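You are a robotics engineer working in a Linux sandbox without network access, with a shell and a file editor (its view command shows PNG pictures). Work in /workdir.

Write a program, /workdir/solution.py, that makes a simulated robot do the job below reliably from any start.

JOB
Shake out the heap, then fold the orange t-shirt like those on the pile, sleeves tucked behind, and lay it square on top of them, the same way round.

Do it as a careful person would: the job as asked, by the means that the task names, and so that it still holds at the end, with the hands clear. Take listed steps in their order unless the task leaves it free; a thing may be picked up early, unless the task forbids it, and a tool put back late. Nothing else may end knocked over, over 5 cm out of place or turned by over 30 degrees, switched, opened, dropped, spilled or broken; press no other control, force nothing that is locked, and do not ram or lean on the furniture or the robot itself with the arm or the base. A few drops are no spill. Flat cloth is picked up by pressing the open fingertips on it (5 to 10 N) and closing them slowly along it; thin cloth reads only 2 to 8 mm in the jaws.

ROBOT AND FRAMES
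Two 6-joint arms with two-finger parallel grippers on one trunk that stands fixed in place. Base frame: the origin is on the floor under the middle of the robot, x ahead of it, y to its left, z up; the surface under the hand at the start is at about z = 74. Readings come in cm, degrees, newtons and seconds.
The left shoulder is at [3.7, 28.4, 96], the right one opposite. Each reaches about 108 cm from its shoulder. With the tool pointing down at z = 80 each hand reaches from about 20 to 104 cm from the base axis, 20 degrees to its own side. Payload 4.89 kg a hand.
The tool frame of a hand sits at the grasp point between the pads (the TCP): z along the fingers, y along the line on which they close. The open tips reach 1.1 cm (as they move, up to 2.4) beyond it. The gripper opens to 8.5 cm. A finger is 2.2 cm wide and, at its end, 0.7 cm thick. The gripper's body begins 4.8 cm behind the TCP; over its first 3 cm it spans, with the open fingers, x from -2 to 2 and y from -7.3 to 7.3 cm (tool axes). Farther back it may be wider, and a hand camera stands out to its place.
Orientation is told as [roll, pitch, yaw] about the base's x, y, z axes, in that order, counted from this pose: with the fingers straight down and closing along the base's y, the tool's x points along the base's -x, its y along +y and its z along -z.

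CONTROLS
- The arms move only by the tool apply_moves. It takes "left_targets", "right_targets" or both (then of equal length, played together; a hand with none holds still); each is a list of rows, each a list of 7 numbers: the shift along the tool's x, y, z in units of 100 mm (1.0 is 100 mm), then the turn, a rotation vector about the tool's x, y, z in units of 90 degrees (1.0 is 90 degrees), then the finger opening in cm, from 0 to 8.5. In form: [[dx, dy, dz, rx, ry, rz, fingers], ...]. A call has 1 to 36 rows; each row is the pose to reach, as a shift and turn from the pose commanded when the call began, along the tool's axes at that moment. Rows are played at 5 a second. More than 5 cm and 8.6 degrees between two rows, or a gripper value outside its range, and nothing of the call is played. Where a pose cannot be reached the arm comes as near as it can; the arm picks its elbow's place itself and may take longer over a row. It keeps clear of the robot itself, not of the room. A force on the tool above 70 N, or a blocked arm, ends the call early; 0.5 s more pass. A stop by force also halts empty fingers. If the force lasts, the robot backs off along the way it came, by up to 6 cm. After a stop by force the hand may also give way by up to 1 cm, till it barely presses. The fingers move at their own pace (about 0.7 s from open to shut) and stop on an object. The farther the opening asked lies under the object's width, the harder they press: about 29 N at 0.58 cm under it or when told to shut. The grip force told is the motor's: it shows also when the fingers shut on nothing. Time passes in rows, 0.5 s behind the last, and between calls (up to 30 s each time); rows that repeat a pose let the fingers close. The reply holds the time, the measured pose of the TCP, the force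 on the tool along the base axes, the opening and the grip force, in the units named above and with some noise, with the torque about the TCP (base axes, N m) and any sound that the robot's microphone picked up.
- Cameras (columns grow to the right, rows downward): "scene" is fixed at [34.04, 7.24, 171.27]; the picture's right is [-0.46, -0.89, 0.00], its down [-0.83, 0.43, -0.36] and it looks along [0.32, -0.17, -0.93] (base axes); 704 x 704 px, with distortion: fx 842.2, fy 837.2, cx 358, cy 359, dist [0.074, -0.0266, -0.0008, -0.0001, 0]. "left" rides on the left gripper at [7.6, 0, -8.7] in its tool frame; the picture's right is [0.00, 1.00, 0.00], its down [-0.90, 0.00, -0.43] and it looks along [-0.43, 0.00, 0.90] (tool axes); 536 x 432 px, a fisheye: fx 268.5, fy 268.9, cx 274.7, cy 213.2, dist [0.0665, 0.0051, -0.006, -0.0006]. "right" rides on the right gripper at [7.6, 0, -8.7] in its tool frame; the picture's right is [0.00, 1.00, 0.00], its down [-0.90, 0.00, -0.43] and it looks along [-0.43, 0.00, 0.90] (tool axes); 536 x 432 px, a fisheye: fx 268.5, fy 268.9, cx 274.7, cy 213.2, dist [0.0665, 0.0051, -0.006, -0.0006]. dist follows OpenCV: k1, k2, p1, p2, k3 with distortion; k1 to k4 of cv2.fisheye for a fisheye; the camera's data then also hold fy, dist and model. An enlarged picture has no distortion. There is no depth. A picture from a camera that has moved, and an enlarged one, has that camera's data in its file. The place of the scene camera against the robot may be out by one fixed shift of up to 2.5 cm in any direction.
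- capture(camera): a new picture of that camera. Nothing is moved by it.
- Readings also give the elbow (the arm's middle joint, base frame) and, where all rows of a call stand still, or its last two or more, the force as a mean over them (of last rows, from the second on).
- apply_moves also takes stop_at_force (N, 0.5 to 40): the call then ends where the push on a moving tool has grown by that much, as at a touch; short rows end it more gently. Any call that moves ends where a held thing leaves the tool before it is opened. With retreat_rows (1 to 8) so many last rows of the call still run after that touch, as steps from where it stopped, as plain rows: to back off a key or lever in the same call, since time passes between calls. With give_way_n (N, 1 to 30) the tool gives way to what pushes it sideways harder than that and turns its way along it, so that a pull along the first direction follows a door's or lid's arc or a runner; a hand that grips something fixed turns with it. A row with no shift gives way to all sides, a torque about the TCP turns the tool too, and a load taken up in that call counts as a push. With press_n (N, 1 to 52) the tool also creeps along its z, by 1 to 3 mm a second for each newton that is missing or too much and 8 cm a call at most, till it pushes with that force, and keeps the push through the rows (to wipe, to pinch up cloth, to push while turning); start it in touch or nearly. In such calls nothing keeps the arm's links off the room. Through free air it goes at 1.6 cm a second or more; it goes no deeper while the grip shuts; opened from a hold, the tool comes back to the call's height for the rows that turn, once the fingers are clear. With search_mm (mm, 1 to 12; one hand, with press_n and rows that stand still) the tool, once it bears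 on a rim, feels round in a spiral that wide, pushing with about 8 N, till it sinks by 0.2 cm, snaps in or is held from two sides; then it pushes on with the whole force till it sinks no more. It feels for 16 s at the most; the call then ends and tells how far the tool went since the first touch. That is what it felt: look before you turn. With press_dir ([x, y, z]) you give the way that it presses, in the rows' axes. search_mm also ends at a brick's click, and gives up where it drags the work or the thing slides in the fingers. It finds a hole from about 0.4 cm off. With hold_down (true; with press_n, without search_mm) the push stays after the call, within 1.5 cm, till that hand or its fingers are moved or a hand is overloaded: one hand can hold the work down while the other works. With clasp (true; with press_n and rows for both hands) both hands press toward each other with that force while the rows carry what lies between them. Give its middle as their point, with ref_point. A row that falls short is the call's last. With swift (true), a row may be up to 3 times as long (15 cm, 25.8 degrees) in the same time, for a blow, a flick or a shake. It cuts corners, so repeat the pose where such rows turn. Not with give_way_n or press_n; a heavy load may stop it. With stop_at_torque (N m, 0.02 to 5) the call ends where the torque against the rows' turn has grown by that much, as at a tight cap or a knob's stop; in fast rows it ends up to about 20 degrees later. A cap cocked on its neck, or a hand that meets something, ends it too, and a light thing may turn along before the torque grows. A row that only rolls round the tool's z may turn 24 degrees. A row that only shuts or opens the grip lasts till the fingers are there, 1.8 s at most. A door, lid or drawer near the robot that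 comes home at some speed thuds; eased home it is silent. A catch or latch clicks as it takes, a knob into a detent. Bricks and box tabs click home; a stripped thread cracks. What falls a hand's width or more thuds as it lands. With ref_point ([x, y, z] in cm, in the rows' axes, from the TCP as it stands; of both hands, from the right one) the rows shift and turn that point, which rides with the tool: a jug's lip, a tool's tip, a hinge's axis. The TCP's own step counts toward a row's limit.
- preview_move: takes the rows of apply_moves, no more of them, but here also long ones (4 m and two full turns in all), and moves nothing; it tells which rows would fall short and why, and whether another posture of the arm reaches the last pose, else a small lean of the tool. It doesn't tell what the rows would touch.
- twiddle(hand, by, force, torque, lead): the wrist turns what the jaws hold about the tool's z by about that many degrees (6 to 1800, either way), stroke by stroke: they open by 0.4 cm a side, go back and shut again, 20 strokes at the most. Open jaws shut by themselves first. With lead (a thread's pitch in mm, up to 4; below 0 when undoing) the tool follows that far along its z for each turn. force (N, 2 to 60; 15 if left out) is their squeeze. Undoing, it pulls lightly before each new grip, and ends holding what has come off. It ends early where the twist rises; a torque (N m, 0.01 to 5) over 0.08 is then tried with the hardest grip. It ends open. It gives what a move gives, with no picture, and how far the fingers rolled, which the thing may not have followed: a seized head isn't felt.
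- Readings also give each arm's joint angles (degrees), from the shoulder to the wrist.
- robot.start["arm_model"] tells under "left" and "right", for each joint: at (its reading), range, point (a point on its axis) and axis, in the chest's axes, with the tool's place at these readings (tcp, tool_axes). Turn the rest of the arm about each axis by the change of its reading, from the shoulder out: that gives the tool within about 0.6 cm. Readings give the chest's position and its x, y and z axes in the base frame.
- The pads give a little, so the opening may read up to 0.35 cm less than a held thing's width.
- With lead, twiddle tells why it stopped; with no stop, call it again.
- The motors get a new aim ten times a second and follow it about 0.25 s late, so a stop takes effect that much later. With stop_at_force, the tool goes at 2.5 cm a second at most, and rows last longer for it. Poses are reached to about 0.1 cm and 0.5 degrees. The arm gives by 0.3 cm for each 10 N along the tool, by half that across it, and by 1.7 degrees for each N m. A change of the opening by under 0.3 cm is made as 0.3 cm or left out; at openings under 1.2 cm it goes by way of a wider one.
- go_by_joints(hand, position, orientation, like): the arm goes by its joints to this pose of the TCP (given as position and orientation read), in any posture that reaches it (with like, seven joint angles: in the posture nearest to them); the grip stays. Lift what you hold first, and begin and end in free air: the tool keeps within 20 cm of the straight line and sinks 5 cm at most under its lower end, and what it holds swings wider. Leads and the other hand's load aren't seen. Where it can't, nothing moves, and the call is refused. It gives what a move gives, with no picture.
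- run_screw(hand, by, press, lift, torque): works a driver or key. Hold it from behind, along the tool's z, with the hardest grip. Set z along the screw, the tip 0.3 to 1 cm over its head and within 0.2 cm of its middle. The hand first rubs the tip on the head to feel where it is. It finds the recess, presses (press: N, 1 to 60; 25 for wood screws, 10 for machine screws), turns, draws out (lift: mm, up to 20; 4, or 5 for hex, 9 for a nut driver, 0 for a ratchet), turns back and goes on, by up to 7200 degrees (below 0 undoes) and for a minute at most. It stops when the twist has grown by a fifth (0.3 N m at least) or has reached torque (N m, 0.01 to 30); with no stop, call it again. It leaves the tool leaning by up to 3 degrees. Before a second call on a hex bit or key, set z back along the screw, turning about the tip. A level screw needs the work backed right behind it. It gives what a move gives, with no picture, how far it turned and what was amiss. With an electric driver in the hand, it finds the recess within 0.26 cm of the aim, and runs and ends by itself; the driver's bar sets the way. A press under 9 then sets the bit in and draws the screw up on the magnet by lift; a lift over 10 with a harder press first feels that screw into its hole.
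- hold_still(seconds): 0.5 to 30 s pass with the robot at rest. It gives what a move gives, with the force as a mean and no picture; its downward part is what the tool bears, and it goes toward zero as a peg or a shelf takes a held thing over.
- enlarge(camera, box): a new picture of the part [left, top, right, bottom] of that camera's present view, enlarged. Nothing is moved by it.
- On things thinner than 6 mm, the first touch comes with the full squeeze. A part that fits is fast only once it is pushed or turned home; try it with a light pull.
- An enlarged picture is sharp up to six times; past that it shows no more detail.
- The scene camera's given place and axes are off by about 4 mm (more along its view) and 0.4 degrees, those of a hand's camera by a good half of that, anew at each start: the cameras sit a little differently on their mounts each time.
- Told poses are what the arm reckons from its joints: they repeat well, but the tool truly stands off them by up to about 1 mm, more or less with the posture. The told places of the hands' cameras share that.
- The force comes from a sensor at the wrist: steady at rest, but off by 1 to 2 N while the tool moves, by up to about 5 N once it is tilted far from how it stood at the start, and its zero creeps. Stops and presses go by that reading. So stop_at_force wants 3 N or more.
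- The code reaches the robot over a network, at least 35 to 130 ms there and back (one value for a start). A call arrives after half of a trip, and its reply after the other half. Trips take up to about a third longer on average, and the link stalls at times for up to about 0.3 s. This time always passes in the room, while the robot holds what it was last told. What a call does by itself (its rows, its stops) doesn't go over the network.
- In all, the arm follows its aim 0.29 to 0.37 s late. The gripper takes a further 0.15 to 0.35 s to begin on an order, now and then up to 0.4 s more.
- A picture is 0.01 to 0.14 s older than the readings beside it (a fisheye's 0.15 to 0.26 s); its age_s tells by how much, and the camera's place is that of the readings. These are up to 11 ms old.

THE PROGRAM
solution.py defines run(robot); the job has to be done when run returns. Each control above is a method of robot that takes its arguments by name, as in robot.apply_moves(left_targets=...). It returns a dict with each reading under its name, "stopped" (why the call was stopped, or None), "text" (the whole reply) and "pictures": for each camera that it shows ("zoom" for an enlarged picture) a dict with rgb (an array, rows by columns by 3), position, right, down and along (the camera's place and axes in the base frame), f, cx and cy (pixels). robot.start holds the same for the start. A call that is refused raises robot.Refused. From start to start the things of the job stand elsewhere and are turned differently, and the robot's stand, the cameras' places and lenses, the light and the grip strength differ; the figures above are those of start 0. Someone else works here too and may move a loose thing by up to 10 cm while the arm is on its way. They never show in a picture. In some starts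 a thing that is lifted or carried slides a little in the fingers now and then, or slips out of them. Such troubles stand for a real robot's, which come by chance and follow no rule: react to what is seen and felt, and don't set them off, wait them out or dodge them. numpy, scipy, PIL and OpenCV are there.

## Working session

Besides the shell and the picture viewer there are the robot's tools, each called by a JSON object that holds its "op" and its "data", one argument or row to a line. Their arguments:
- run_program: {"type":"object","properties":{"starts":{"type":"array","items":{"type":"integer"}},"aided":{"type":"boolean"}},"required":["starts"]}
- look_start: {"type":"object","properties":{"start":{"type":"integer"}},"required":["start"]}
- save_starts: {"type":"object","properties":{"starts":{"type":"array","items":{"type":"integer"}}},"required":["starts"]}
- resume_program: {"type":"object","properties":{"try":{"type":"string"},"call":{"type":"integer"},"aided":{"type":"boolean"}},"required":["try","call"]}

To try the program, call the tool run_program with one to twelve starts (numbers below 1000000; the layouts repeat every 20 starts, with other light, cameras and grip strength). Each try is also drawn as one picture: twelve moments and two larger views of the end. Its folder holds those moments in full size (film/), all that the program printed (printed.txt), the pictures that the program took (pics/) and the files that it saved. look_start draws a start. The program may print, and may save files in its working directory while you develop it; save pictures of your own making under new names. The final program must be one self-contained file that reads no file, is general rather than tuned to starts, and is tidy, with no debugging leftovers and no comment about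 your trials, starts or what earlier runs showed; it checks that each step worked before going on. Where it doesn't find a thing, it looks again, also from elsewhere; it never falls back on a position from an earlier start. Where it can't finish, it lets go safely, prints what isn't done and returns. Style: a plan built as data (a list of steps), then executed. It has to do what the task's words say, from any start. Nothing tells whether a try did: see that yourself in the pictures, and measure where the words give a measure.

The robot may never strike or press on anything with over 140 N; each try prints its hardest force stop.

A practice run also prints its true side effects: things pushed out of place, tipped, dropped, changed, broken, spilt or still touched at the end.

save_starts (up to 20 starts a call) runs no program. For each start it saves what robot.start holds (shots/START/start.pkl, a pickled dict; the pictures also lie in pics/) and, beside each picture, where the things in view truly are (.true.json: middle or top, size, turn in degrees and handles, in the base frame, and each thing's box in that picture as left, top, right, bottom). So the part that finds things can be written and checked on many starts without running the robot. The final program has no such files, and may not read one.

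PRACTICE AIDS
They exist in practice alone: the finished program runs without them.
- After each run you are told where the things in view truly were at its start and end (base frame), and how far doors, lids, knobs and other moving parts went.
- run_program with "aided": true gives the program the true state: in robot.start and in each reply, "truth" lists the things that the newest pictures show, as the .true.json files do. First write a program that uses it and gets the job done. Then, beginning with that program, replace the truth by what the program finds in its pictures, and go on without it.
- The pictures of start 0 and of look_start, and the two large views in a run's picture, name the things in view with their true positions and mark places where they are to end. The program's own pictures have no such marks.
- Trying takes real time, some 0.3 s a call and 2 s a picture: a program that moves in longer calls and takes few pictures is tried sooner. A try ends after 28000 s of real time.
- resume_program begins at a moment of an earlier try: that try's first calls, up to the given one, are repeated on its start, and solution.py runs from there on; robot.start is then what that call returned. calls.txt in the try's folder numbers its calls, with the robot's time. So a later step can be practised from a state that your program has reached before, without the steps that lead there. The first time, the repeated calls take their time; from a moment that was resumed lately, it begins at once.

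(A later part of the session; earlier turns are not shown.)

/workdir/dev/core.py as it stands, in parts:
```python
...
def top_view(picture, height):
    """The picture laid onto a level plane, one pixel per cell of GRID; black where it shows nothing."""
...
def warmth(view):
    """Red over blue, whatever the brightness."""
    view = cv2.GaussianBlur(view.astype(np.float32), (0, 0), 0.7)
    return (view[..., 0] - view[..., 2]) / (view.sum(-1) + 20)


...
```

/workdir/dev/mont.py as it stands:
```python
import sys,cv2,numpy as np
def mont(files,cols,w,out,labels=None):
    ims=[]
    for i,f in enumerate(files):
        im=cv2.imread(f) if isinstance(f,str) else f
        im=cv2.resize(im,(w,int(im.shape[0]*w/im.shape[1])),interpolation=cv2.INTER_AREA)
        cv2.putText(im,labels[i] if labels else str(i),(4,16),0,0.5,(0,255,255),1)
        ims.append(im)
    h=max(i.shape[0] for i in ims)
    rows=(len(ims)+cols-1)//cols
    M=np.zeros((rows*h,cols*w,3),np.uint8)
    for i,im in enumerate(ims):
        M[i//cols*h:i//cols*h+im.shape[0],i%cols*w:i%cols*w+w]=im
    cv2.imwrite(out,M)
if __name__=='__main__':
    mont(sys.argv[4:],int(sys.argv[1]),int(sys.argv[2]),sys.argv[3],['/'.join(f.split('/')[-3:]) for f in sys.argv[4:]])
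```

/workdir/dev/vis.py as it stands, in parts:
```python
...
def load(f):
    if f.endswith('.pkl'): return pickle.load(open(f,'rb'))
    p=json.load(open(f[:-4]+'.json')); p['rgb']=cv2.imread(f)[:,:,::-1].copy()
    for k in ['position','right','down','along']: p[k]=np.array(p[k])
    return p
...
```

View /tmp/w/a.png

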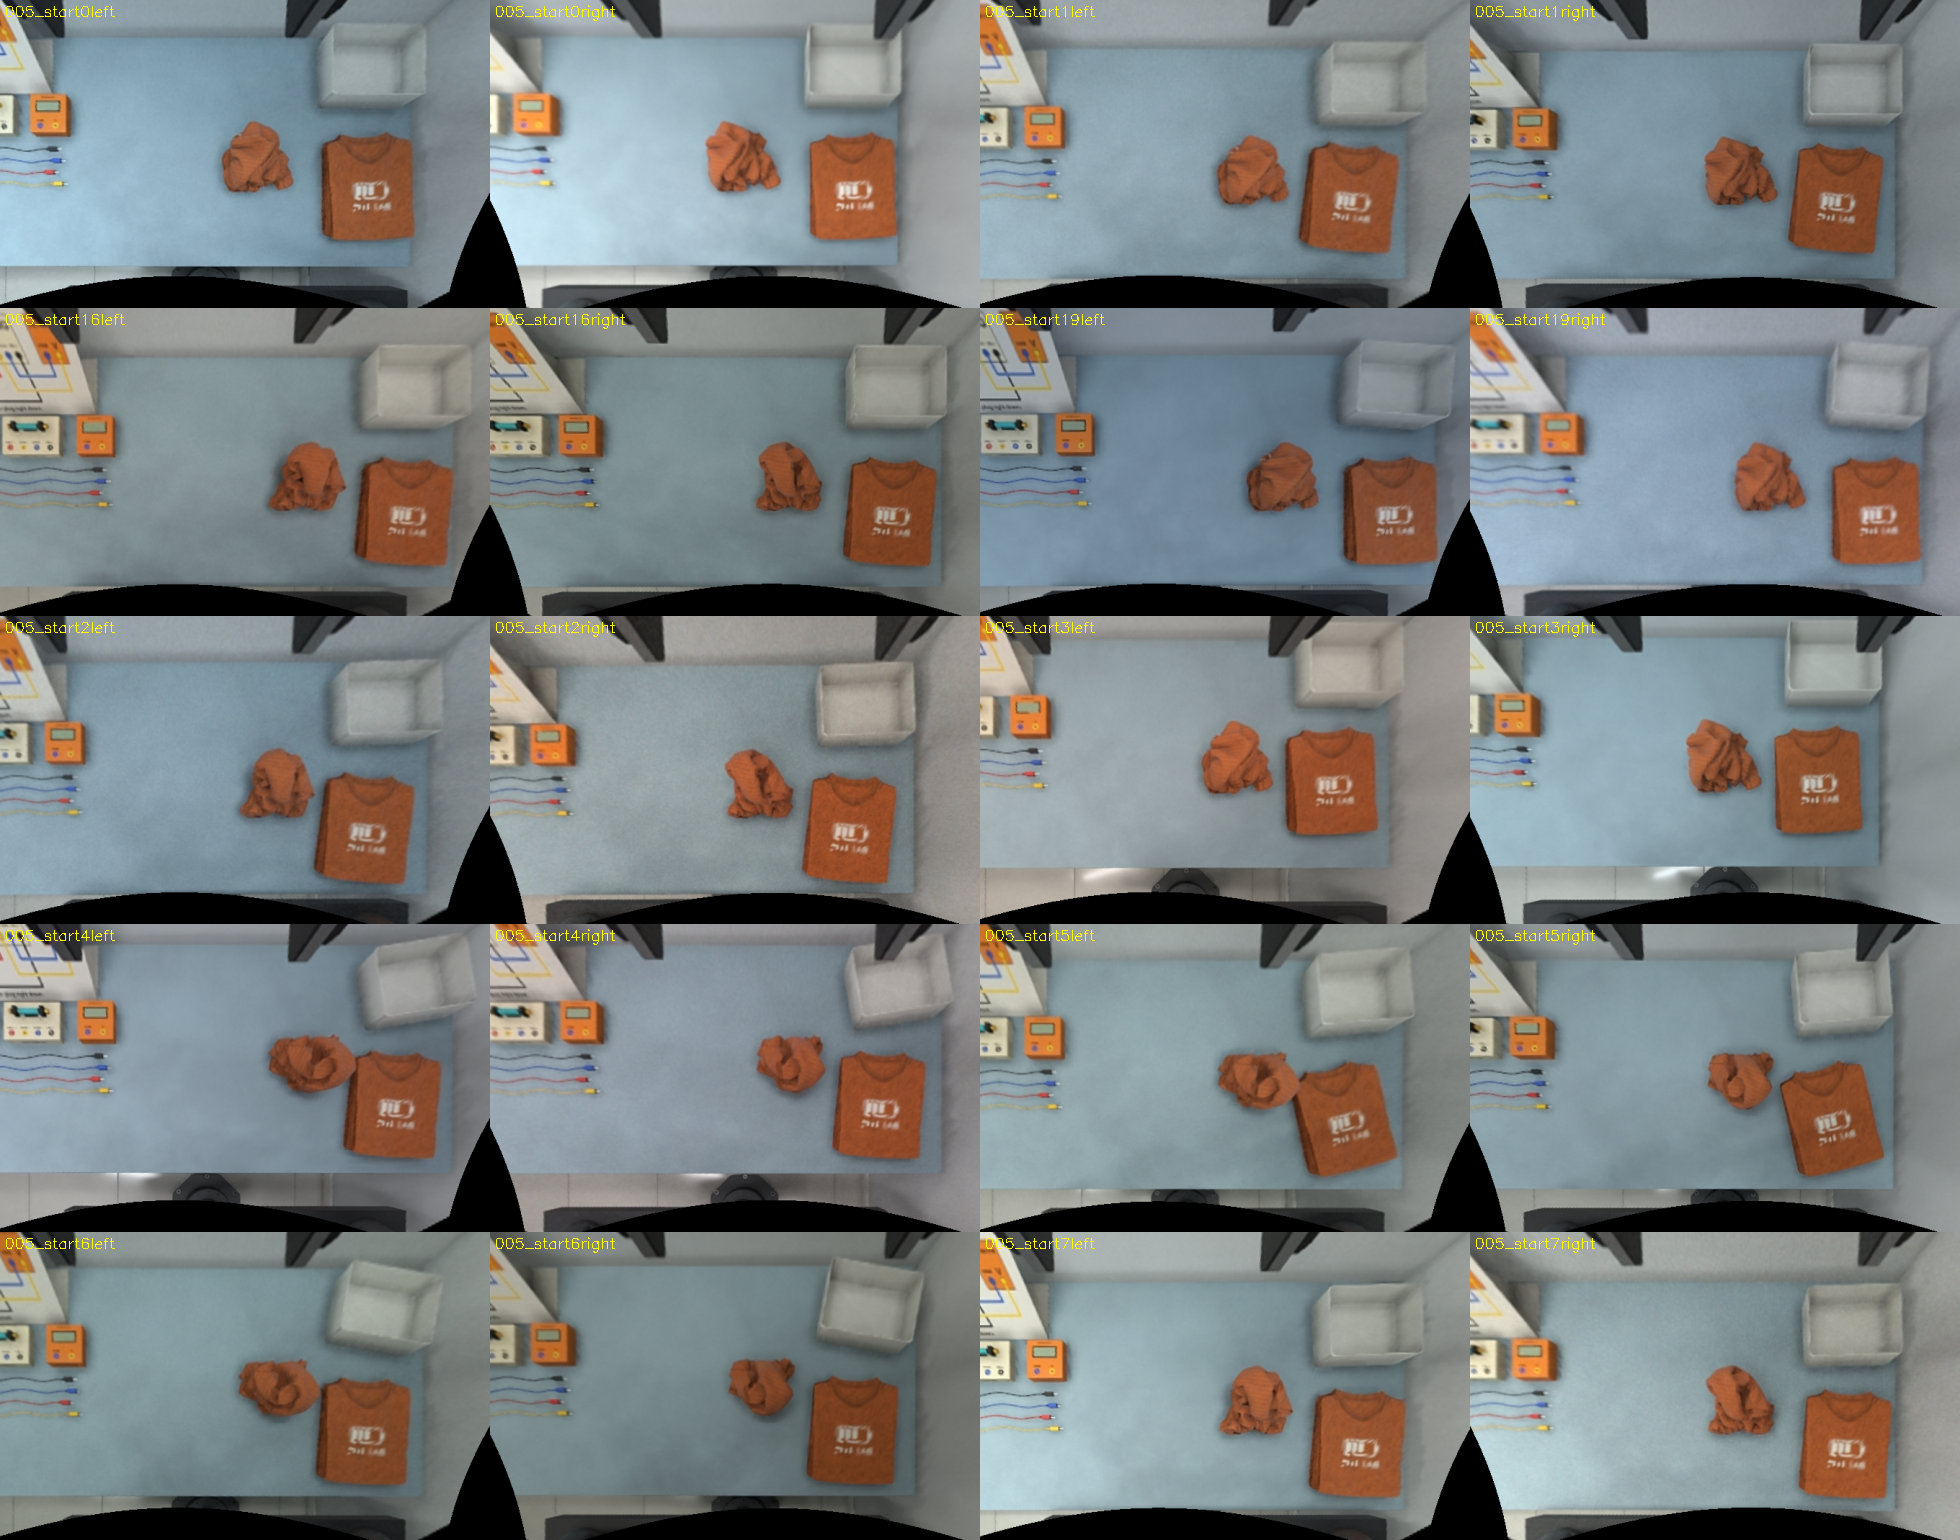

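```bash
cd /workdir; for d in runs/005_start*; do echo == $d; grep -vE "^ *$|^\.+$|truth|LOOK|frame|^Room" $d/printed.txt | grep -E "[a-z]{4,} [a-z]{2,} [a-z]|MISS|Error|Setback" | cut -c1-420; done; grep -v "^ *$" runs/006_start0/printed.txt | cut -c1-260
```

```text
== runs/005_start0
   #29 rows 22 t 77.5 +3.3 real 29 L [79.5, 51.6, 128.0] [2, -12, -7] o0.38 F[-0.4, -4.3, -0.5] R [79.7, -23.5, 127.7] [3, -15, -13] o0.32 F[-0.3, 3.4, 0.3] {'stop_at_force': 3} stopped in row 13 (left hand): the force on the tool changed by as much as was asked; the commanded pose now lies on the row's line, as far along as the tool got
   #42 rows 12 t 108.6 +2.1 real 19 L [27.0, 32.7, 147.1] [0, 0, -70] o0.35 F[0.1, -1.6, -0.5] R [26.3, -7.5, 146.8] [0, -6, 42] o0.38 F[-0.6, 2.2, -0.4] {'stop_at_force': 3} stopped in row 8 (right hand): the force on the tool changed by as much as was asked; the commanded pose now lies on the row's line, as far along as the tool got
   #55 rows 6 t 140.5 +1.8 real 19 L [26.9, 30.8, 147.1] [0, 0, -25] o0.48 F[0.1, -1.5, -0.2] R [27.3, -11.4, 147.1] [0, 0, 60] o0.45 F[0.8, 2.7, -0.2] {'stop_at_force': 3} stopped in row 6 (right hand): the force on the tool changed by as much as was asked; the commanded pose now lies on the row's line, as far along as the tool got
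== runs/005_start1
   #29 rows 22 t 77.8 +2.0 real 19 L [74.8, 51.7, 128.0] [1, -4, -12] o0.40 F[0.1, -1.5, -0.7] R [75.0, -20.8, 127.7] [0, -8, -2] o0.40 F[-0.4, 1.4, -0.4] {'stop_at_force': 3} stopped in row 7 (right hand): the force on the tool changed by as much as was asked; the commanded pose now lies on the row's line, as far along as the tool got
   #42 rows 9 t 108.4 +2.8 real 23 L [21.7, 45.0, 141.1] [-14, 15, -43] o0.40 F[-0.7, -3.8, 0.6] R [20.7, -8.4, 152.9] [-2, -18, 69] o0.35 F[0.1, 1.8, -1.3] {'stop_at_force': 3} stopped in row 9 (left hand): the force on the tool changed by as much as was asked; the commanded pose now lies on the row's line, as far along as the tool got
== runs/005_start16
   #29 rows 23 t 78.8 +3.7 real 31 L [75.0, 40.8, 128.0] [-1, -4, 7] o0.32 F[0.3, -2.4, -0.1] R [74.8, -35.2, 128.0] [1, -4, -15] o0.32 F[-0.2, 2.7, -1.1] {'stop_at_force': 3} stopped in row 16 (left hand): the force on the tool changed by as much as was asked; the commanded pose now lies on the row's line, as far along as the tool got
   #42 rows 20 t 107.1 +2.6 real 21 L [25.1, 36.1, 136.3] [-1, 8, -10] o0.27 F[0.2, -2.4, -0.5] R [25.1, -36.8, 136.1] [1, 8, 12] o0.40 F[-0.1, 2.3, -0.8] {'stop_at_force': 3} stopped in row 10 (left hand): the force on the tool changed by as much as was asked; the commanded pose now lies on the row's line, as far along as the tool got
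   #55 rows 6 t 133.2 +1.9 real 12 L [22.4, 18.5, 147.2] [0, 0, 51] o0.61 F[0.3, -2.1, -0.5] R [22.3, -25.9, 147.1] [0, 1, -41] o0.36 F[-0.1, 3.2, -0.4] {'stop_at_force': 3} stopped in row 6 (left hand): the force on the tool changed by as much as was asked; the commanded pose now lies on the row's line, as far along as the tool got
== runs/005_start19
   #29 rows 22 t 79.8 +2.4 real 24 L [75.2, 38.9, 128.1] [0, -4, 4] o0.29 F[0.6, -2.4, -0.5] R [74.9, -38.8, 127.8] [0, -4, -9] o0.36 F[-0.3, 2.6, -0.9] {'stop_at_force': 3} stopped in row 9 (left hand): the force on the tool changed by as much as was asked; the commanded pose now lies on the row's line, as far along as the tool got
MISSED left
== runs/005_start2
   #29 rows 22 t 76.2 +2.5 real 28 L [74.6, 51.6, 128.1] [-1, -4, 14] o0.44 F[0.1, -1.9, -0.7] R [74.7, -17.6, 127.9] [7, -9, 5] o0.44 F[0.7, 2.3, 0.5] {'stop_at_force': 3} stopped in row 9 (right hand): the force on the tool changed by as much as was asked; the commanded pose now lies on the row's line, as far along as the tool got
   #42 rows 12 t 103.8 +2.0 real 19 L [22.6, 32.3, 147.1] [0, 12, -44] o0.48 F[0.9, -2.3, -0.4] R [22.2, -9.0, 147.2] [0, 0, 47] o0.41 F[-0.8, 2.7, -0.5] {'stop_at_force': 3} stopped in row 7 (right hand): the force on the tool changed by as much as was asked; the commanded pose now lies on the row's line, as far along as the tool got
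   #55 rows 6 t 134.3 +1.6 real 15 L [22.8, 29.0, 147.5] [-1, 6, -48] o0.44 F[0.1, -2.8, -0.6] R [22.3, -11.6, 147.2] [0, 0, 21] o0.37 F[-0.5, 2.7, -0.6] {'stop_at_force': 3} stopped in row 5 (left hand): the force on the tool changed by as much as was asked; the commanded pose now lies on the row's line, as far along as the tool got
== runs/005_start3
   #29 rows 23 t 78.7 +3.9 real 34 L [84.2, 57.8, 127.7] [-2, -20, 7] o0.64 F[-0.7, -1.7, -0.4] R [83.8, -18.5, 127.8] [14, -23, -7] o0.40 F[-0.9, 3.3, -1.3] {'stop_at_force': 3} stopped in row 16 (right hand): the force on the tool changed by as much as was asked; the commanded pose now lies on the row's line, as far along as the tool got
   #39 rows 27 t 100.1 +6.8 real 5 L [37.6, 58.2, 81.6] [0, 0, 163] o4.99 F[0.1, 0.8, 0.4] R [78.4, 32.9, 82.8] [-9, -40, 93] o5.04 F[-0.7, 0.0, 0.7]   right hand out of reach, approached as far as the arm can: row 25 (row 25: joint 3 at its end (1 is at the shoulder); short by 1.8 cm and 8.0 degrees)
Traceback (most recent call last):
Refused: row 1 steps farther than a row can; nothing moved
== runs/005_start4
   #29 rows 22 t 79.3 +2.5 real 19 L [84.5, 42.2, 127.8] [-3, -19, 8] o0.45 F[-0.8, -2.9, -0.3] R [84.4, -28.8, 127.7] [-2, -20, 5] o0.57 F[0.2, 2.1, -0.3] {'stop_at_force': 3} stopped in row 9 (right hand): the force on the tool changed by as much as was asked; the commanded pose now lies on the row's line, as far along as the tool got
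   #42 rows 12 t 107.9 +2.0 real 16 L [32.2, 22.3, 146.9] [0, 0, -26] o0.72 F[-0.6, -2.3, -1.8] R [32.0, -20.4, 147.1] [0, 0, 52] o0.45 F[0.1, 2.7, 0.0] {'stop_at_force': 3} stopped in row 8 (left hand): the force on the tool changed by as much as was asked; the commanded pose now lies on the row's line, as far along as the tool got
   #55 rows 6 t 139.6 +1.8 real 13 L [32.2, 18.7, 146.9] [0, 0, -36] o0.51 F[0.4, -1.8, -1.5] R [32.2, -22.3, 147.0] [0, 0, 52] o0.39 F[-0.4, 2.1, -0.1] {'stop_at_force': 3} stopped in row 6 (left hand): the force on the tool changed by as much as was asked; the commanded pose now lies on the row's line, as far along as the tool got
== runs/005_start5
   #29 rows 22 t 73.0 +3.0 real 33 L [79.6, 53.6, 128.0] [3, -12, -13] o0.32 F[-0.2, -1.8, -0.6] R [79.3, -15.0, 127.8] [-1, -20, 13] o0.53 F[0.5, 1.2, -1.2] {'stop_at_force': 3} stopped in row 12 (right hand): the force on the tool changed by as much as was asked; the commanded pose now lies on the row's line, as far along as the tool got
   #42 rows 8 t 102.0 +2.5 real 23 L [26.5, 46.9, 141.1] [-11, 0, -47] o0.36 F[0.6, -2.8, 0.1] R [26.0, -5.8, 152.8] [10, -19, 41] o0.53 F[-0.1, 1.7, -1.3] {'stop_at_force': 3} stopped in row 8 (right hand): the force on the tool changed by as much as was asked; the commanded pose now lies on the row's line, as far along as the tool got
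== runs/005_start6
   #29 rows 22 t 77.5 +2.4 real 29 L [79.4, 51.2, 128.0] [-1, -12, 4] o0.45 F[0.1, -2.5, -1.3] R [79.6, -19.5, 127.7] [1, -16, 9] o0.35 F[-0.3, 4.0, -0.5] {'stop_at_force': 3} stopped in row 10 (left hand): the force on the tool changed by as much as was asked; the commanded pose now lies on the row's line, as far along as the tool got
   #42 rows 12 t 104.0 +2.2 real 16 L [26.9, 33.2, 146.9] [-3, 2, -52] o0.48 F[-0.2, -2.9, -0.8] R [27.0, -11.3, 147.0] [3, -3, 49] o0.51 F[-0.1, 2.9, 0.0] {'stop_at_force': 3} stopped in row 8 (right hand): the force on the tool changed by as much as was asked; the commanded pose now lies on the row's line, as far along as the tool got
   #55 rows 6 t 135.7 +1.9 real 29 L [27.0, 29.2, 147.0] [0, 0, -49] o0.45 F[-0.1, -2.7, -0.7] R [27.4, -13.4, 147.4] [0, 0, 35] o0.35 F[-0.6, 2.7, -0.1] {'stop_at_force': 3} stopped in row 6 (right hand): the force on the tool changed by as much as was asked; the commanded pose now lies on the row's line, as far along as the tool got
== runs/005_start7
   #29 rows 22 t 79.8 +3.0 real 28 L [74.8, 49.2, 128.1] [1, -4, -9] o0.39 F[0.0, -1.5, -0.4] R [74.6, -26.0, 128.0] [1, -8, -4] o0.39 F[1.0, 1.8, -0.5] {'stop_at_force': 3} stopped in row 12 (right hand): the force on the tool changed by as much as was asked; the commanded pose now lies on the row's line, as far along as the tool got
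== runs/005_start8
   #29 rows 22 t 78.8 +2.5 real 25 L [75.0, 52.0, 128.0] [-1, -4, 14] o0.48 F[0.2, -2.7, -1.3] R [74.8, -16.8, 127.6] [-2, -12, 12] o0.36 F[0.3, 2.8, -1.2] {'stop_at_force': 3} stopped in row 9 (right hand): the force on the tool changed by as much as was asked; the commanded pose now lies on the row's line, as far along as the tool got
   #42 rows 12 t 106.9 +1.7 real 19 L [22.4, 31.0, 147.0] [-2, 9, -38] o0.36 F[-0.4, -2.1, -1.0] R [22.1, -12.4, 147.2] [0, 0, 43] o0.36 F[0.0, 1.8, -0.8] {'stop_at_force': 3} stopped in row 6 (right hand): the force on the tool changed by as much as was asked; the commanded pose now lies on the row's line, as far along as the tool got
   #55 rows 6 t 137.6 +1.7 real 15 L [22.4, 27.3, 147.1] [-3, 3, -35] o0.39 F[-0.4, -2.9, -0.6] R [22.7, -14.8, 147.5] [0, 0, 40] o0.48 F[-0.2, 2.9, -0.3] {'stop_at_force': 3} stopped in row 6 (right hand): the force on the tool changed by as much as was asked; the commanded pose now lies on the row's line, as far along as the tool got
== runs/005_start9
   #29 rows 22 t 78.4 +3.3 real 30 L [74.9, 51.1, 128.0] [1, -4, -20] o0.39 F[-0.5, -2.2, -0.3] R [75.0, -23.9, 127.7] [1, -8, 22] o0.45 F[-1.3, 2.7, 0.4] {'stop_at_force': 3} stopped in row 13 (right hand): the force on the tool changed by as much as was asked; the commanded pose now lies on the row's line, as far along as the tool got
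Room(top=74.0, near=22, far=102, wall=-62, right=-29.8, left=55)
   #1 rows 1 t 124.8 +1.1 real 0 L [42.1, 17.9, 144.1] [0, 0, 0] o8.35 F[0.5, 0.3, -0.3] R [42.2, -18.0, 144.0] [0, 0, 0] o8.35 F[0.8, 1.1, 0.5]  
   #2 rows 1 t 125.8 +1.0 real 1 L [41.6, 18.0, 144.1] [0, -8, 0] o8.35 F[-0.2, -1.0, 0.2] R [41.6, -18.0, 144.1] [0, -8, 0] o8.35 F[-0.9, 0.7, 0.9]  
   #3 truth [[95.2, 35.9, 74.8], [96.5, -7.8, 74.2], [47.1, -8.9, 74.1], [53.4, 37.0, 74.1]] [31.4, 12.9, 74.2] 0.84 77.6
LOOK 1 start call 5 area 2907.3125
   #6 rows 21 t 131.9 +6.1 real 9 L [94.4, 33.3, 76.5] [0, 0, -15] o4.96 F[0.5, 0.4, 3.2] R [94.4, -7.1, 76.6] [0, -12, 50] o5.15 F[-0.4, 0.9, 0.9]  
   #7 rows 8 t 134.8 +2.9 real 16 L [94.2, 33.5, 76.8] [0, 0, -15] o0.67 F[-0.8, -2.5, 11.2] R [94.4, -7.1, 76.7] [0, -12, 50] o0.48 F[0.7, 4.0, 6.3] {'press_n': 7} 
   #8 rows 15 t 138.5 +3.7 real 19 L [91.0, 22.6, 143.6] [0, -58, -16] o0.61 F[-1.3, -6.7, 0.2] R [90.9, -16.1, 143.7] [-48, -44, 70] o0.48 F[0.4, 0.2, -0.3]  
   #9 rows 7 t 140.5 +2.0 real 9 L [91.0, 24.6, 143.6] [0, -58, -16] o0.61 F[-1.5, -7.2, 0.6] R [90.9, -18.0, 143.7] [-48, -44, 70] o0.48 F[0.9, 1.4, -0.2] {'stop_at_force': 3} stopped in row 7 (right hand): the force on the tool changed by as much as was aske
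   #10 rows 8 t 142.8 +2.3 real 11 L [91.1, 24.6, 143.6] [0, -58, -16] o0.61 F[-1.6, -8.2, 0.4] R [90.9, -18.0, 143.8] [-48, -44, 70] o0.45 F[0.7, 2.0, -0.4] {'swift': True} 
   #11 truth [[93.8, 24.6, 141.4], [93.3, -17.4, 142.9], [93.3, -21.4, 89.2], [92.6, 26.2, 92.3]] [91.1, 2.6, 79.6] 0.1 145.5
   #13 rows 25 t 150.1 +7.3 real 30 L [27.3, 24.0, 87.4] [2, 9, -16] o5.09 F[0.7, 1.5, -0.8] R [26.9, -17.7, 87.6] [0, 0, 49] o4.99 F[-0.2, 1.2, 0.4]  
   #14 rows 13 t 153.7 +3.6 real 2 L [42.1, 18.1, 144.0] [0, 0, 0] o8.51 F[-0.6, -0.1, -0.3] R [42.0, -18.2, 144.1] [0, 0, 0] o8.51 F[-0.4, 1.2, 1.2]  
   #15 rows 1 t 154.6 +0.9 real 1 L [41.8, 18.0, 144.0] [0, -8, 0] o8.51 F[-0.5, -0.9, 0.2] R [41.9, -18.0, 144.0] [0, -8, 0] o8.51 F[0.0, 0.7, 1.3]  
   #16 truth [[28.1, 26.2, 75.0], [28.3, -18.4, 74.8], [74.9, -17.9, 75.7], [68.8, 31.7, 75.9]] [82.6, 5.3, 74.2] 0.79 77.9
LOOK 2 hem call 18 area 2690.0
fit [82.36  5.92  3.96] 0.54
   #19 rows 16 t 158.9 +4.3 real 3 L [45.6, 23.3, 76.8] [0, 0, -86] o3.49 F[-0.3, 0.0, 0.4] R [48.3, -16.6, 76.8] [0, 0, 94] o3.49 F[-0.4, 1.4, 0.8]  
   #20 rows 8 t 161.8 +2.9 real 15 L [45.3, 23.5, 76.6] [0, 0, -86] o0.19 F[0.6, -1.1, 7.5] R [48.1, -16.4, 76.6] [0, 0, 94] o0.35 F[0.0, 1.9, 7.2] {'press_n': 7} 
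   #21 rows 13 t 165.9 +4.1 real 22 L [78.0, 23.2, 115.0] [0, 0, -90] o0.19 F[0.2, -0.5, -0.7] R [78.2, -17.0, 114.9] [0, 0, 90] o0.35 F[-0.3, 1.5, -0.7]  
   #22 truth [[74.9, 25.4, 83.7], [74.9, -18.8, 84.2], [80.8, -20.5, 87.8], [80.3, 27.1, 88.1]] [78.7, 2.2, 76.8] 0.12 113.7
   #24 rows 25 t 172.6 +6.7 real 26 L [32.1, 23.7, 87.7] [0, 0, -90] o3.97 F[-0.2, -0.1, -0.2] R [31.9, -16.9, 87.9] [0, 0, 90] o4.03 F[0.4, 0.7, 1.0]  
   #25 rows 12 t 175.7 +3.1 real 2 L [41.8, 18.2, 144.1] [0, 0, 0] o8.51 F[-0.5, -0.1, 0.0] R [41.9, -18.2, 144.1] [0, -1, 0] o8.51 F[-1.2, 0.8, 1.3]  
   #26 rows 1 t 177.4 +1.7 real 1 L [41.8, 18.0, 144.0] [0, -8, 0] o8.51 F[-0.5, -0.9, 0.3] R [41.9, -17.9, 143.9] [0, -8, 0] o8.51 F[0.4, 0.7, 0.7]  
   #27 truth [[62.6, 26.3, 74.2], [58.6, -15.9, 74.1], [62.1, -20.0, 75.9], [60.3, 29.6, 75.9]] [72.0, 2.8, 74.2] 0.5 77.2
LOOK 3 half call 29 area 1649.6875
fit [71.56  3.54  1.19] 0.52
   #30 rows 20 t 183.4 +6.0 real 9 L [39.2, 17.3, 76.8] [0, 0, 1] o3.55 F[0.3, -0.4, 2.4] R [64.8, 17.7, 76.9] [0, 0, 1] o3.52 F[-0.2, 0.8, 1.3]  
   #31 rows 8 t 185.7 +2.3 real 11 L [38.8, 17.1, 76.8] [0, 0, 1] o0.35 F[1.4, -0.7, 5.8] R [64.7, 17.8, 76.8] [0, 0, 1] o0.51 F[1.2, 1.6, 6.9] {'press_n': 7} 
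   #32 rows 9 t 188.2 +2.5 real 14 L [39.2, -1.9, 97.0] [-20, 1, 1] o0.32 F[0.6, -0.2, -0.5] R [65.1, -2.4, 97.0] [0, 0, 1] o0.45 F[0.1, 1.8, 0.3]  
   #34 rows 18 t 192.7 +4.5 real 18 L [38.6, 20.7, 88.2] [0, 0, 1] o4.00 F[-0.1, -0.3, 0.0] R [64.6, 21.2, 88.2] [0, 0, 1] o4.03 F[-0.5, -0.1, 0.8]  
   #35 rows 16 t 196.8 +4.1 real 2 L [42.1, 17.9, 144.0] [0, 0, 0] o8.51 F[0.2, 0.3, 0.0] R [42.1, -18.1, 144.0] [0, 0, 0] o8.51 F[-0.3, 0.9, 0.2]  
   #36 rows 1 t 198.6 +1.8 real 2 L [41.9, 18.0, 144.0] [0, -8, 0] o8.51 F[-0.4, -1.0, 0.5] R [42.0, -18.0, 144.0] [0, -8, 0] o8.51 F[-1.0, 0.9, 0.2]  
   #37 truth [[48.5, 12.4, 74.1], [58.6, -15.6, 74.1], [62.1, -19.6, 75.9], [58.7, 5.9, 75.5]] [72.0, 2.9, 74.2] 0.4 79.2
LOOK 4 tuck call 39 area 1292.8125
fit [71.47  3.2   4.18] 0.34
   #40 rows 20 t 204.4 +5.8 real 9 L [66.0, -11.6, 76.9] [0, 0, 4] o3.52 F[0.5, -0.1, 0.0] R [40.0, -13.3, 76.9] [0, 0, 4] o3.49 F[0.3, 0.3, 1.8]  
   #41 rows 8 t 206.7 +2.3 real 17 L [66.1, -11.6, 76.6] [0, 0, 4] o0.32 F[0.7, -1.3, 6.2] R [40.1, -13.4, 76.8] [0, 0, 4] o0.48 F[1.4, 1.1, 6.5] {'press_n': 7} 
   #42 rows 9 t 209.4 +2.7 real 18 L [64.5, 8.4, 97.0] [0, 0, 4] o0.32 F[0.0, -0.2, -0.6] R [38.6, 5.6, 97.1] [20, -1, 4] o0.26 F[-0.4, 1.4, -0.9]  
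   #44 rows 18 t 213.8 +4.4 real 24 L [66.3, -15.1, 88.3] [0, 0, 4] o4.03 F[0.2, 0.2, -0.1] R [40.3, -16.9, 88.1] [0, 0, 4] o4.03 F[-1.0, 0.9, 0.0]  
   #45 rows 16 t 218.5 +4.7 real 3 L [42.0, 17.9, 144.0] [0, 0, 0] o8.51 F[-0.1, 0.0, -0.3] R [41.9, -17.8, 144.1] [0, 0, 0] o8.51 F[0.2, 0.8, 0.1]  
   #46 rows 1 t 220.2 +1.7 real 1 L [42.0, 18.1, 143.9] [0, -8, 0] o8.51 F[-0.6, -1.4, 0.4] R [42.1, -18.0, 144.0] [0, -8, 0] o8.51 F[-0.6, 0.6, 0.6]  
   #47 truth [[48.5, 12.4, 74.1], [44.8, -6.1, 74.2], [56.9, -2.1, 76.0], [58.7, 5.7, 75.4]] [71.5, 2.7, 74.2] 0.31 79.6
LOOK 5 tuck call 49 area 964.625
fit [71.06  2.75  0.5 ] 0.37
fold at 36.61996103288058 row -15.208662422275387 13.792414688496615
   #50 rows 16 t 224.4 +4.2 real 7 L [34.5, 11.0, 76.8] [0, 0, 91] o5.06 F[0.0, 0.0, 7.2] R [34.5, -7.8, 76.8] [0, 0, 91] o5.06 F[-0.1, 1.0, 7.2]  
   #51 rows 8 t 227.3 +2.9 real 20 L [34.5, 11.2, 77.1] [0, 0, 91] o0.00 F[1.8, 1.1, 7.7] R [34.5, -7.8, 77.2] [0, 0, 91] o0.45 F[0.0, 1.6, 6.8] {'press_n': 7} 
MISSED left
drag 4
   #52 rows 14 t 231.7 +4.4 real 25 L [56.2, 11.3, 119.9] [0, 0, 90] o0.00 F[0.5, 0.3, -0.6] R [56.4, -7.8, 120.0] [0, 0, 90] o0.45 F[-0.2, 1.1, -0.6]  
   #53 truth [[55.5, -7.7, 75.6], [49.6, -7.0, 97.3], [53.9, -10.7, 87.9], [55.4, -0.3, 74.1]] [61.3, -12.9, 80.0] 0.09 119.2
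   #55 rows 17 t 236.8 +5.1 real 33 L [72.4, -33.2, 117.7] [-16, 60, 82] o0.00 F[1.0, -2.0, 1.0] R [73.6, -53.5, 118.6] [9, 23, 94] o0.45 F[1.6, 0.0, 0.4]  
   #56 truth [[70.1, -46.2, 74.2], [66.7, -52.4, 95.0], [68.4, -58.1, 87.6], [70.7, -32.5, 75.2]] [71.9, -56.5, 77.2] 0.11 117.8
   #58 rows 24 t 242.6 +5.8 real 33 L [38.5, -35.5, 93.7] [8, 36, 91] o5.06 F[0.7, 0.2, 0.5] R [39.2, -55.0, 93.8] [9, 24, 94] o4.96 F[0.2, -0.1, 2.1]  
   #59 rows 14 t 246.9 +4.3 real 2 L [42.2, 18.2, 131.9] [0, 0, 0] o5.06 F[-0.3, 0.1, 0.3] R [50.7, -41.9, 131.1] [0, 16, 0] o8.29 F[-0.1, 1.1, 1.7]  
{'name': 'orange t-shirt', 'centre': [56.4, -52.6, 78.9], 'corners': [[31.5, -54.6, 78.2], [39.8, -62.9, 77.9], [73.4, -58.9, 75.4], [73.4, -32.9, 74.3]], 'top_z': 83.0, 'own_corners': [[70.1, -46.1, 74.1], [53.6, -53.8, 78.1], [58.1, -57.9, 78.0], [71.0, -32.
..........
```

```bash
cd /workdir; python3 /tmp/w/zoom.py 4 480 '(26,24)' /tmp/w/z.png "runs/008_start0/look*final*" "runs/009_start0/look*final*" "runs/010_start0/look*final*" "runs/011_start0/look*final*" "runs/012_start0/look*final*"; ls runs/012_start0/film runs/012_start0/pics; python3 dev/mont.py 4 490 /tmp/w/a.png $(ls runs/012_start0/pics/*scene.png) $(ls runs/012_start0/film/* | tail -1) $(ls runs/011_start0/pics/*scene.png) $(ls runs/011_start0/film/* | tail -1)
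```

```text
runs/012_start0/film:
00_220s.png
01_220s.png
02_231s.png
03_231s.png
04_231s.png
05_234s.png
06_234s.png
07_238s.png
08_238s.png
09_238s.png
10_243s.png
11_243s.png

runs/012_start0/pics:
129_zoom.json
129_zoom.png
133_scene.json
133_scene.png
134_left.json
134_left.png
136_scene.json
136_scene.png
137_left.json
137_left.png
139_scene.json
139_scene.png
142_left.json
142_left.png
143_right.json
143_right.png
144_zoom.json
144_zoom.png
```

View /tmp/w/z.png

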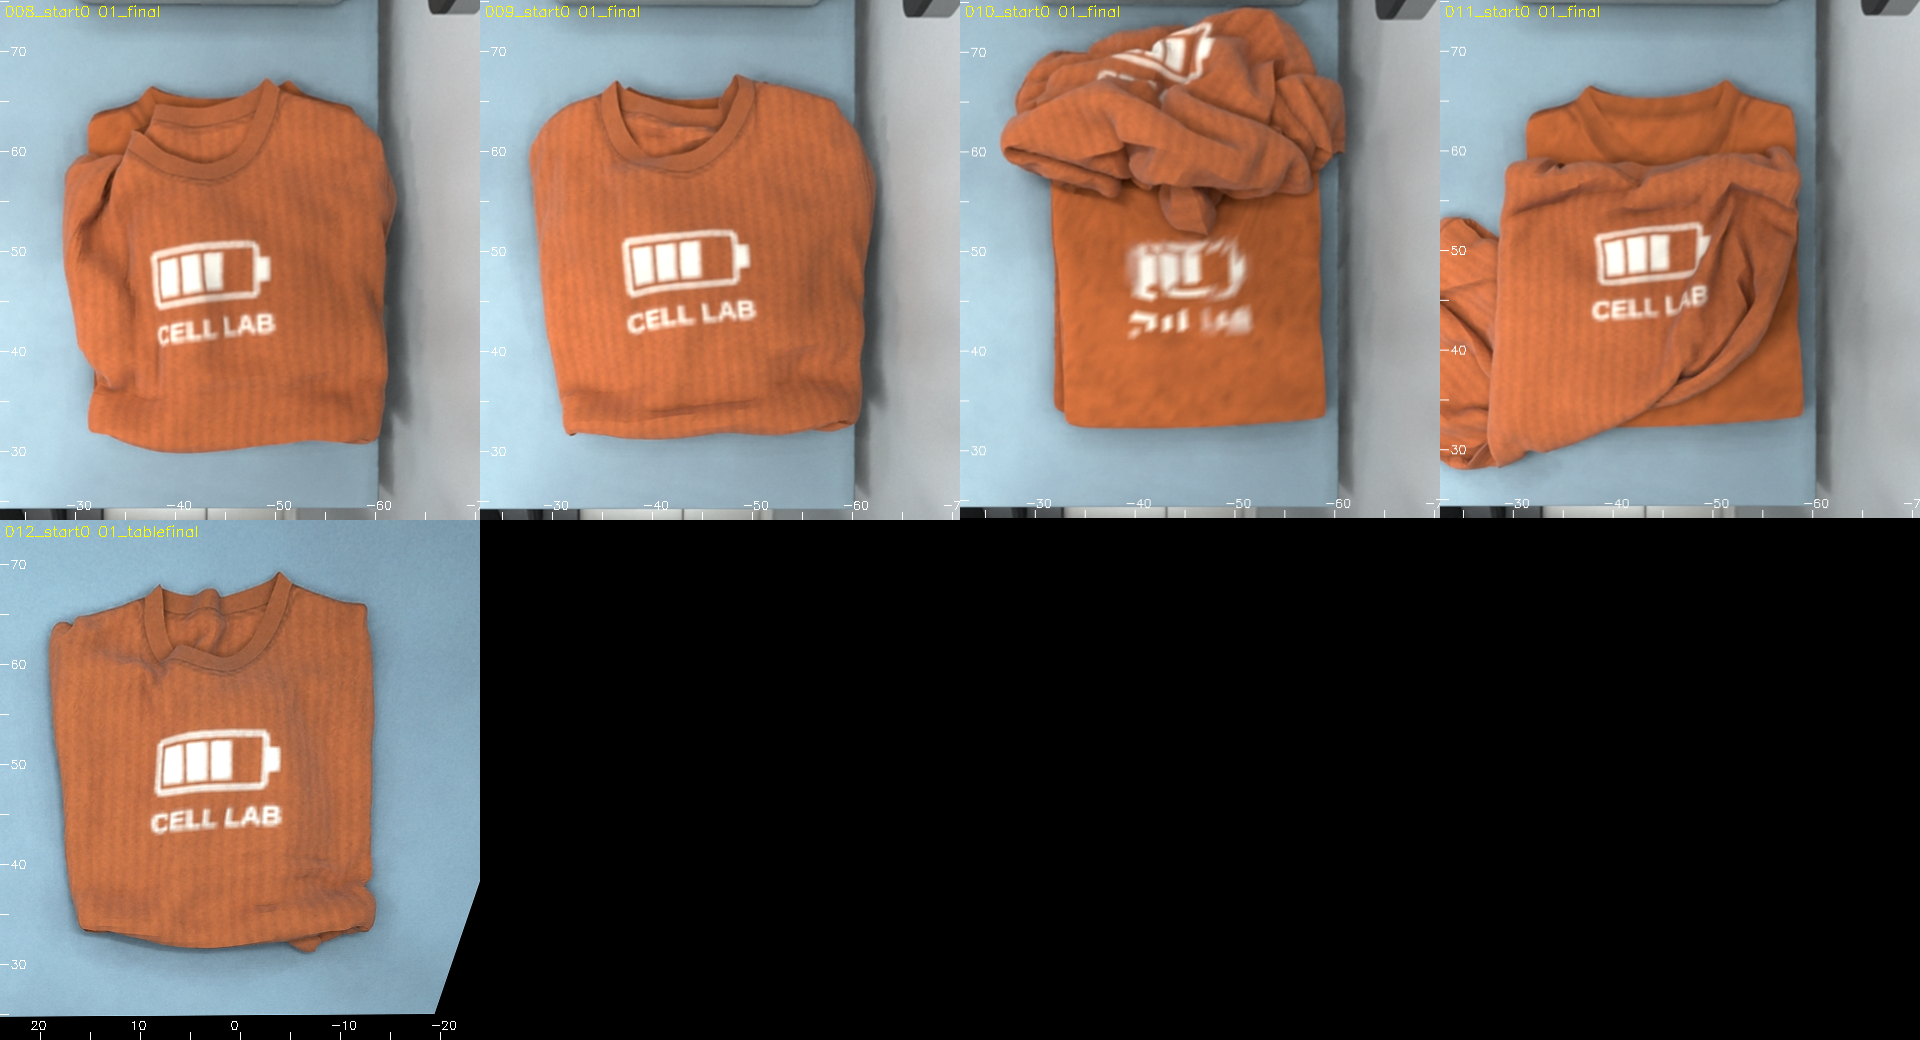

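View /tmp/w/a.png

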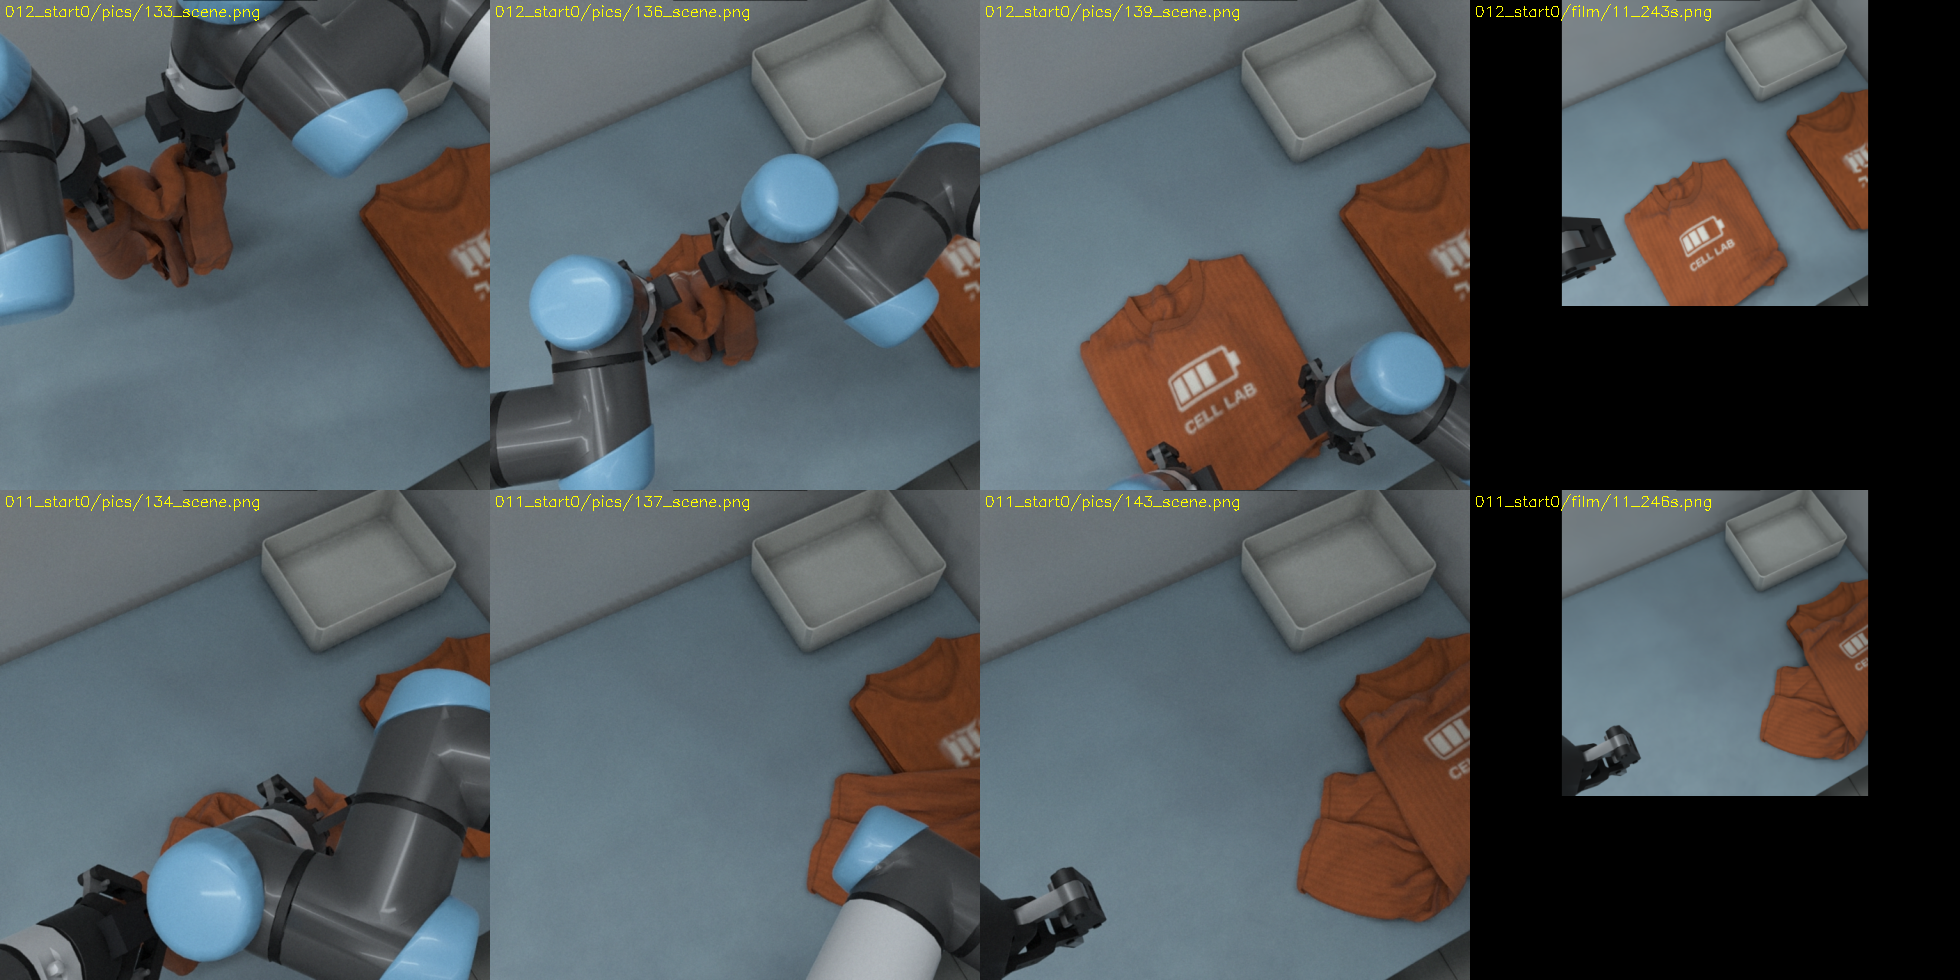

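```bash
cd /workdir; cat > /tmp/w/col.py <<'E'
import sys,glob,pickle; sys.path[:0]=['/workdir/dev','/tmp/w']
from core import *
from mont import mont
ims=[];labs=[]
for f in sorted(glob.glob('runs/00[6-9]*/look*final*')+glob.glob('runs/01[01]*/look*final*')):
    d=pickle.load(open(f,'rb')); p=d['pics']['zoom']; print(p['rgb'].shape,{k:v for k,v in p.items() if k!='rgb'})
    v=top_view(p,79)[40:290,80:300][::-1,::-1]
    w=warmth(v)
    ims.append(np.ascontiguousarray(v[...,::-1])); labs.append(f[5:15])
    ims.append(cv2.applyColorMap(np.clip((w-0.25)/0.25*255,0,255).astype(np.uint8),cv2.COLORMAP_JET)); labs.append('')
mont(ims,6,320,'/tmp/w/a.png',labs)
E
python3 /tmp/w/col.py
```

```text
(536, 536, 3) {'position': array([ 45.72, -41.84, 141.47]), 'right': array([0.0021, 1.    , 0.0068]), 'down': array([ 0.9868, -0.0032,  0.1622]), 'along': array([ 0.1622,  0.0063, -0.9867]), 'f': 578.8, 'cx': 314.6, 'cy': 339.8, 'age_s': 0.252}
(536, 536, 3) {'position': array([ 37.28, -39.72, 141.33]), 'right': array([-0.0015,  1.    ,  0.    ]), 'down': array([0.9864, 0.0015, 0.1646]), 'along': array([ 1.646e-01,  3.000e-04, -9.864e-01]), 'f': 577.1, 'cx': 309.2, 'cy': 340.9, 'age_s': 0.19}
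(536, 536, 3) {'position': array([ 43.97, -41.45, 140.59]), 'right': array([-4.0e-04,  1.0e+00, -4.9e-03]), 'down': array([0.9532, 0.0018, 0.3024]), 'along': array([ 0.3024, -0.0045, -0.9531]), 'f': 546.9, 'cx': 310.9, 'cy': 420.7, 'age_s': 0.234}
(536, 536, 3) {'position': array([ 44.3 , -41.56, 140.63]), 'right': array([4.5e-03, 1.0e+00, 2.0e-04]), 'down': array([ 0.955 , -0.0043,  0.2967]), 'along': array([ 0.2967, -0.0011, -0.955 ]), 'f': 543.6, 'cx': 315.8, 'cy': 419.0, 'age_s': 0.244}
(536, 536, 3) {'position': array([ 44.26, -41.49, 140.64]), 'right': array([-0.0014,  1.    , -0.0028]), 'down': array([0.9546, 0.0022, 0.2979]), 'along': array([ 0.2979, -0.0022, -0.9546]), 'f': 544.6, 'cx': 311.9, 'cy': 419.0, 'age_s': 0.232}
(536, 536, 3) {'position': array([ 44.13, -41.7 , 140.64]), 'right': array([0.0011, 1.    , 0.0038]), 'down': array([ 0.9537, -0.0022,  0.3008]), 'along': array([ 0.3008,  0.0034, -0.9537]), 'f': 545.8, 'cx': 316.1, 'cy': 420.7, 'age_s': 0.231}
```

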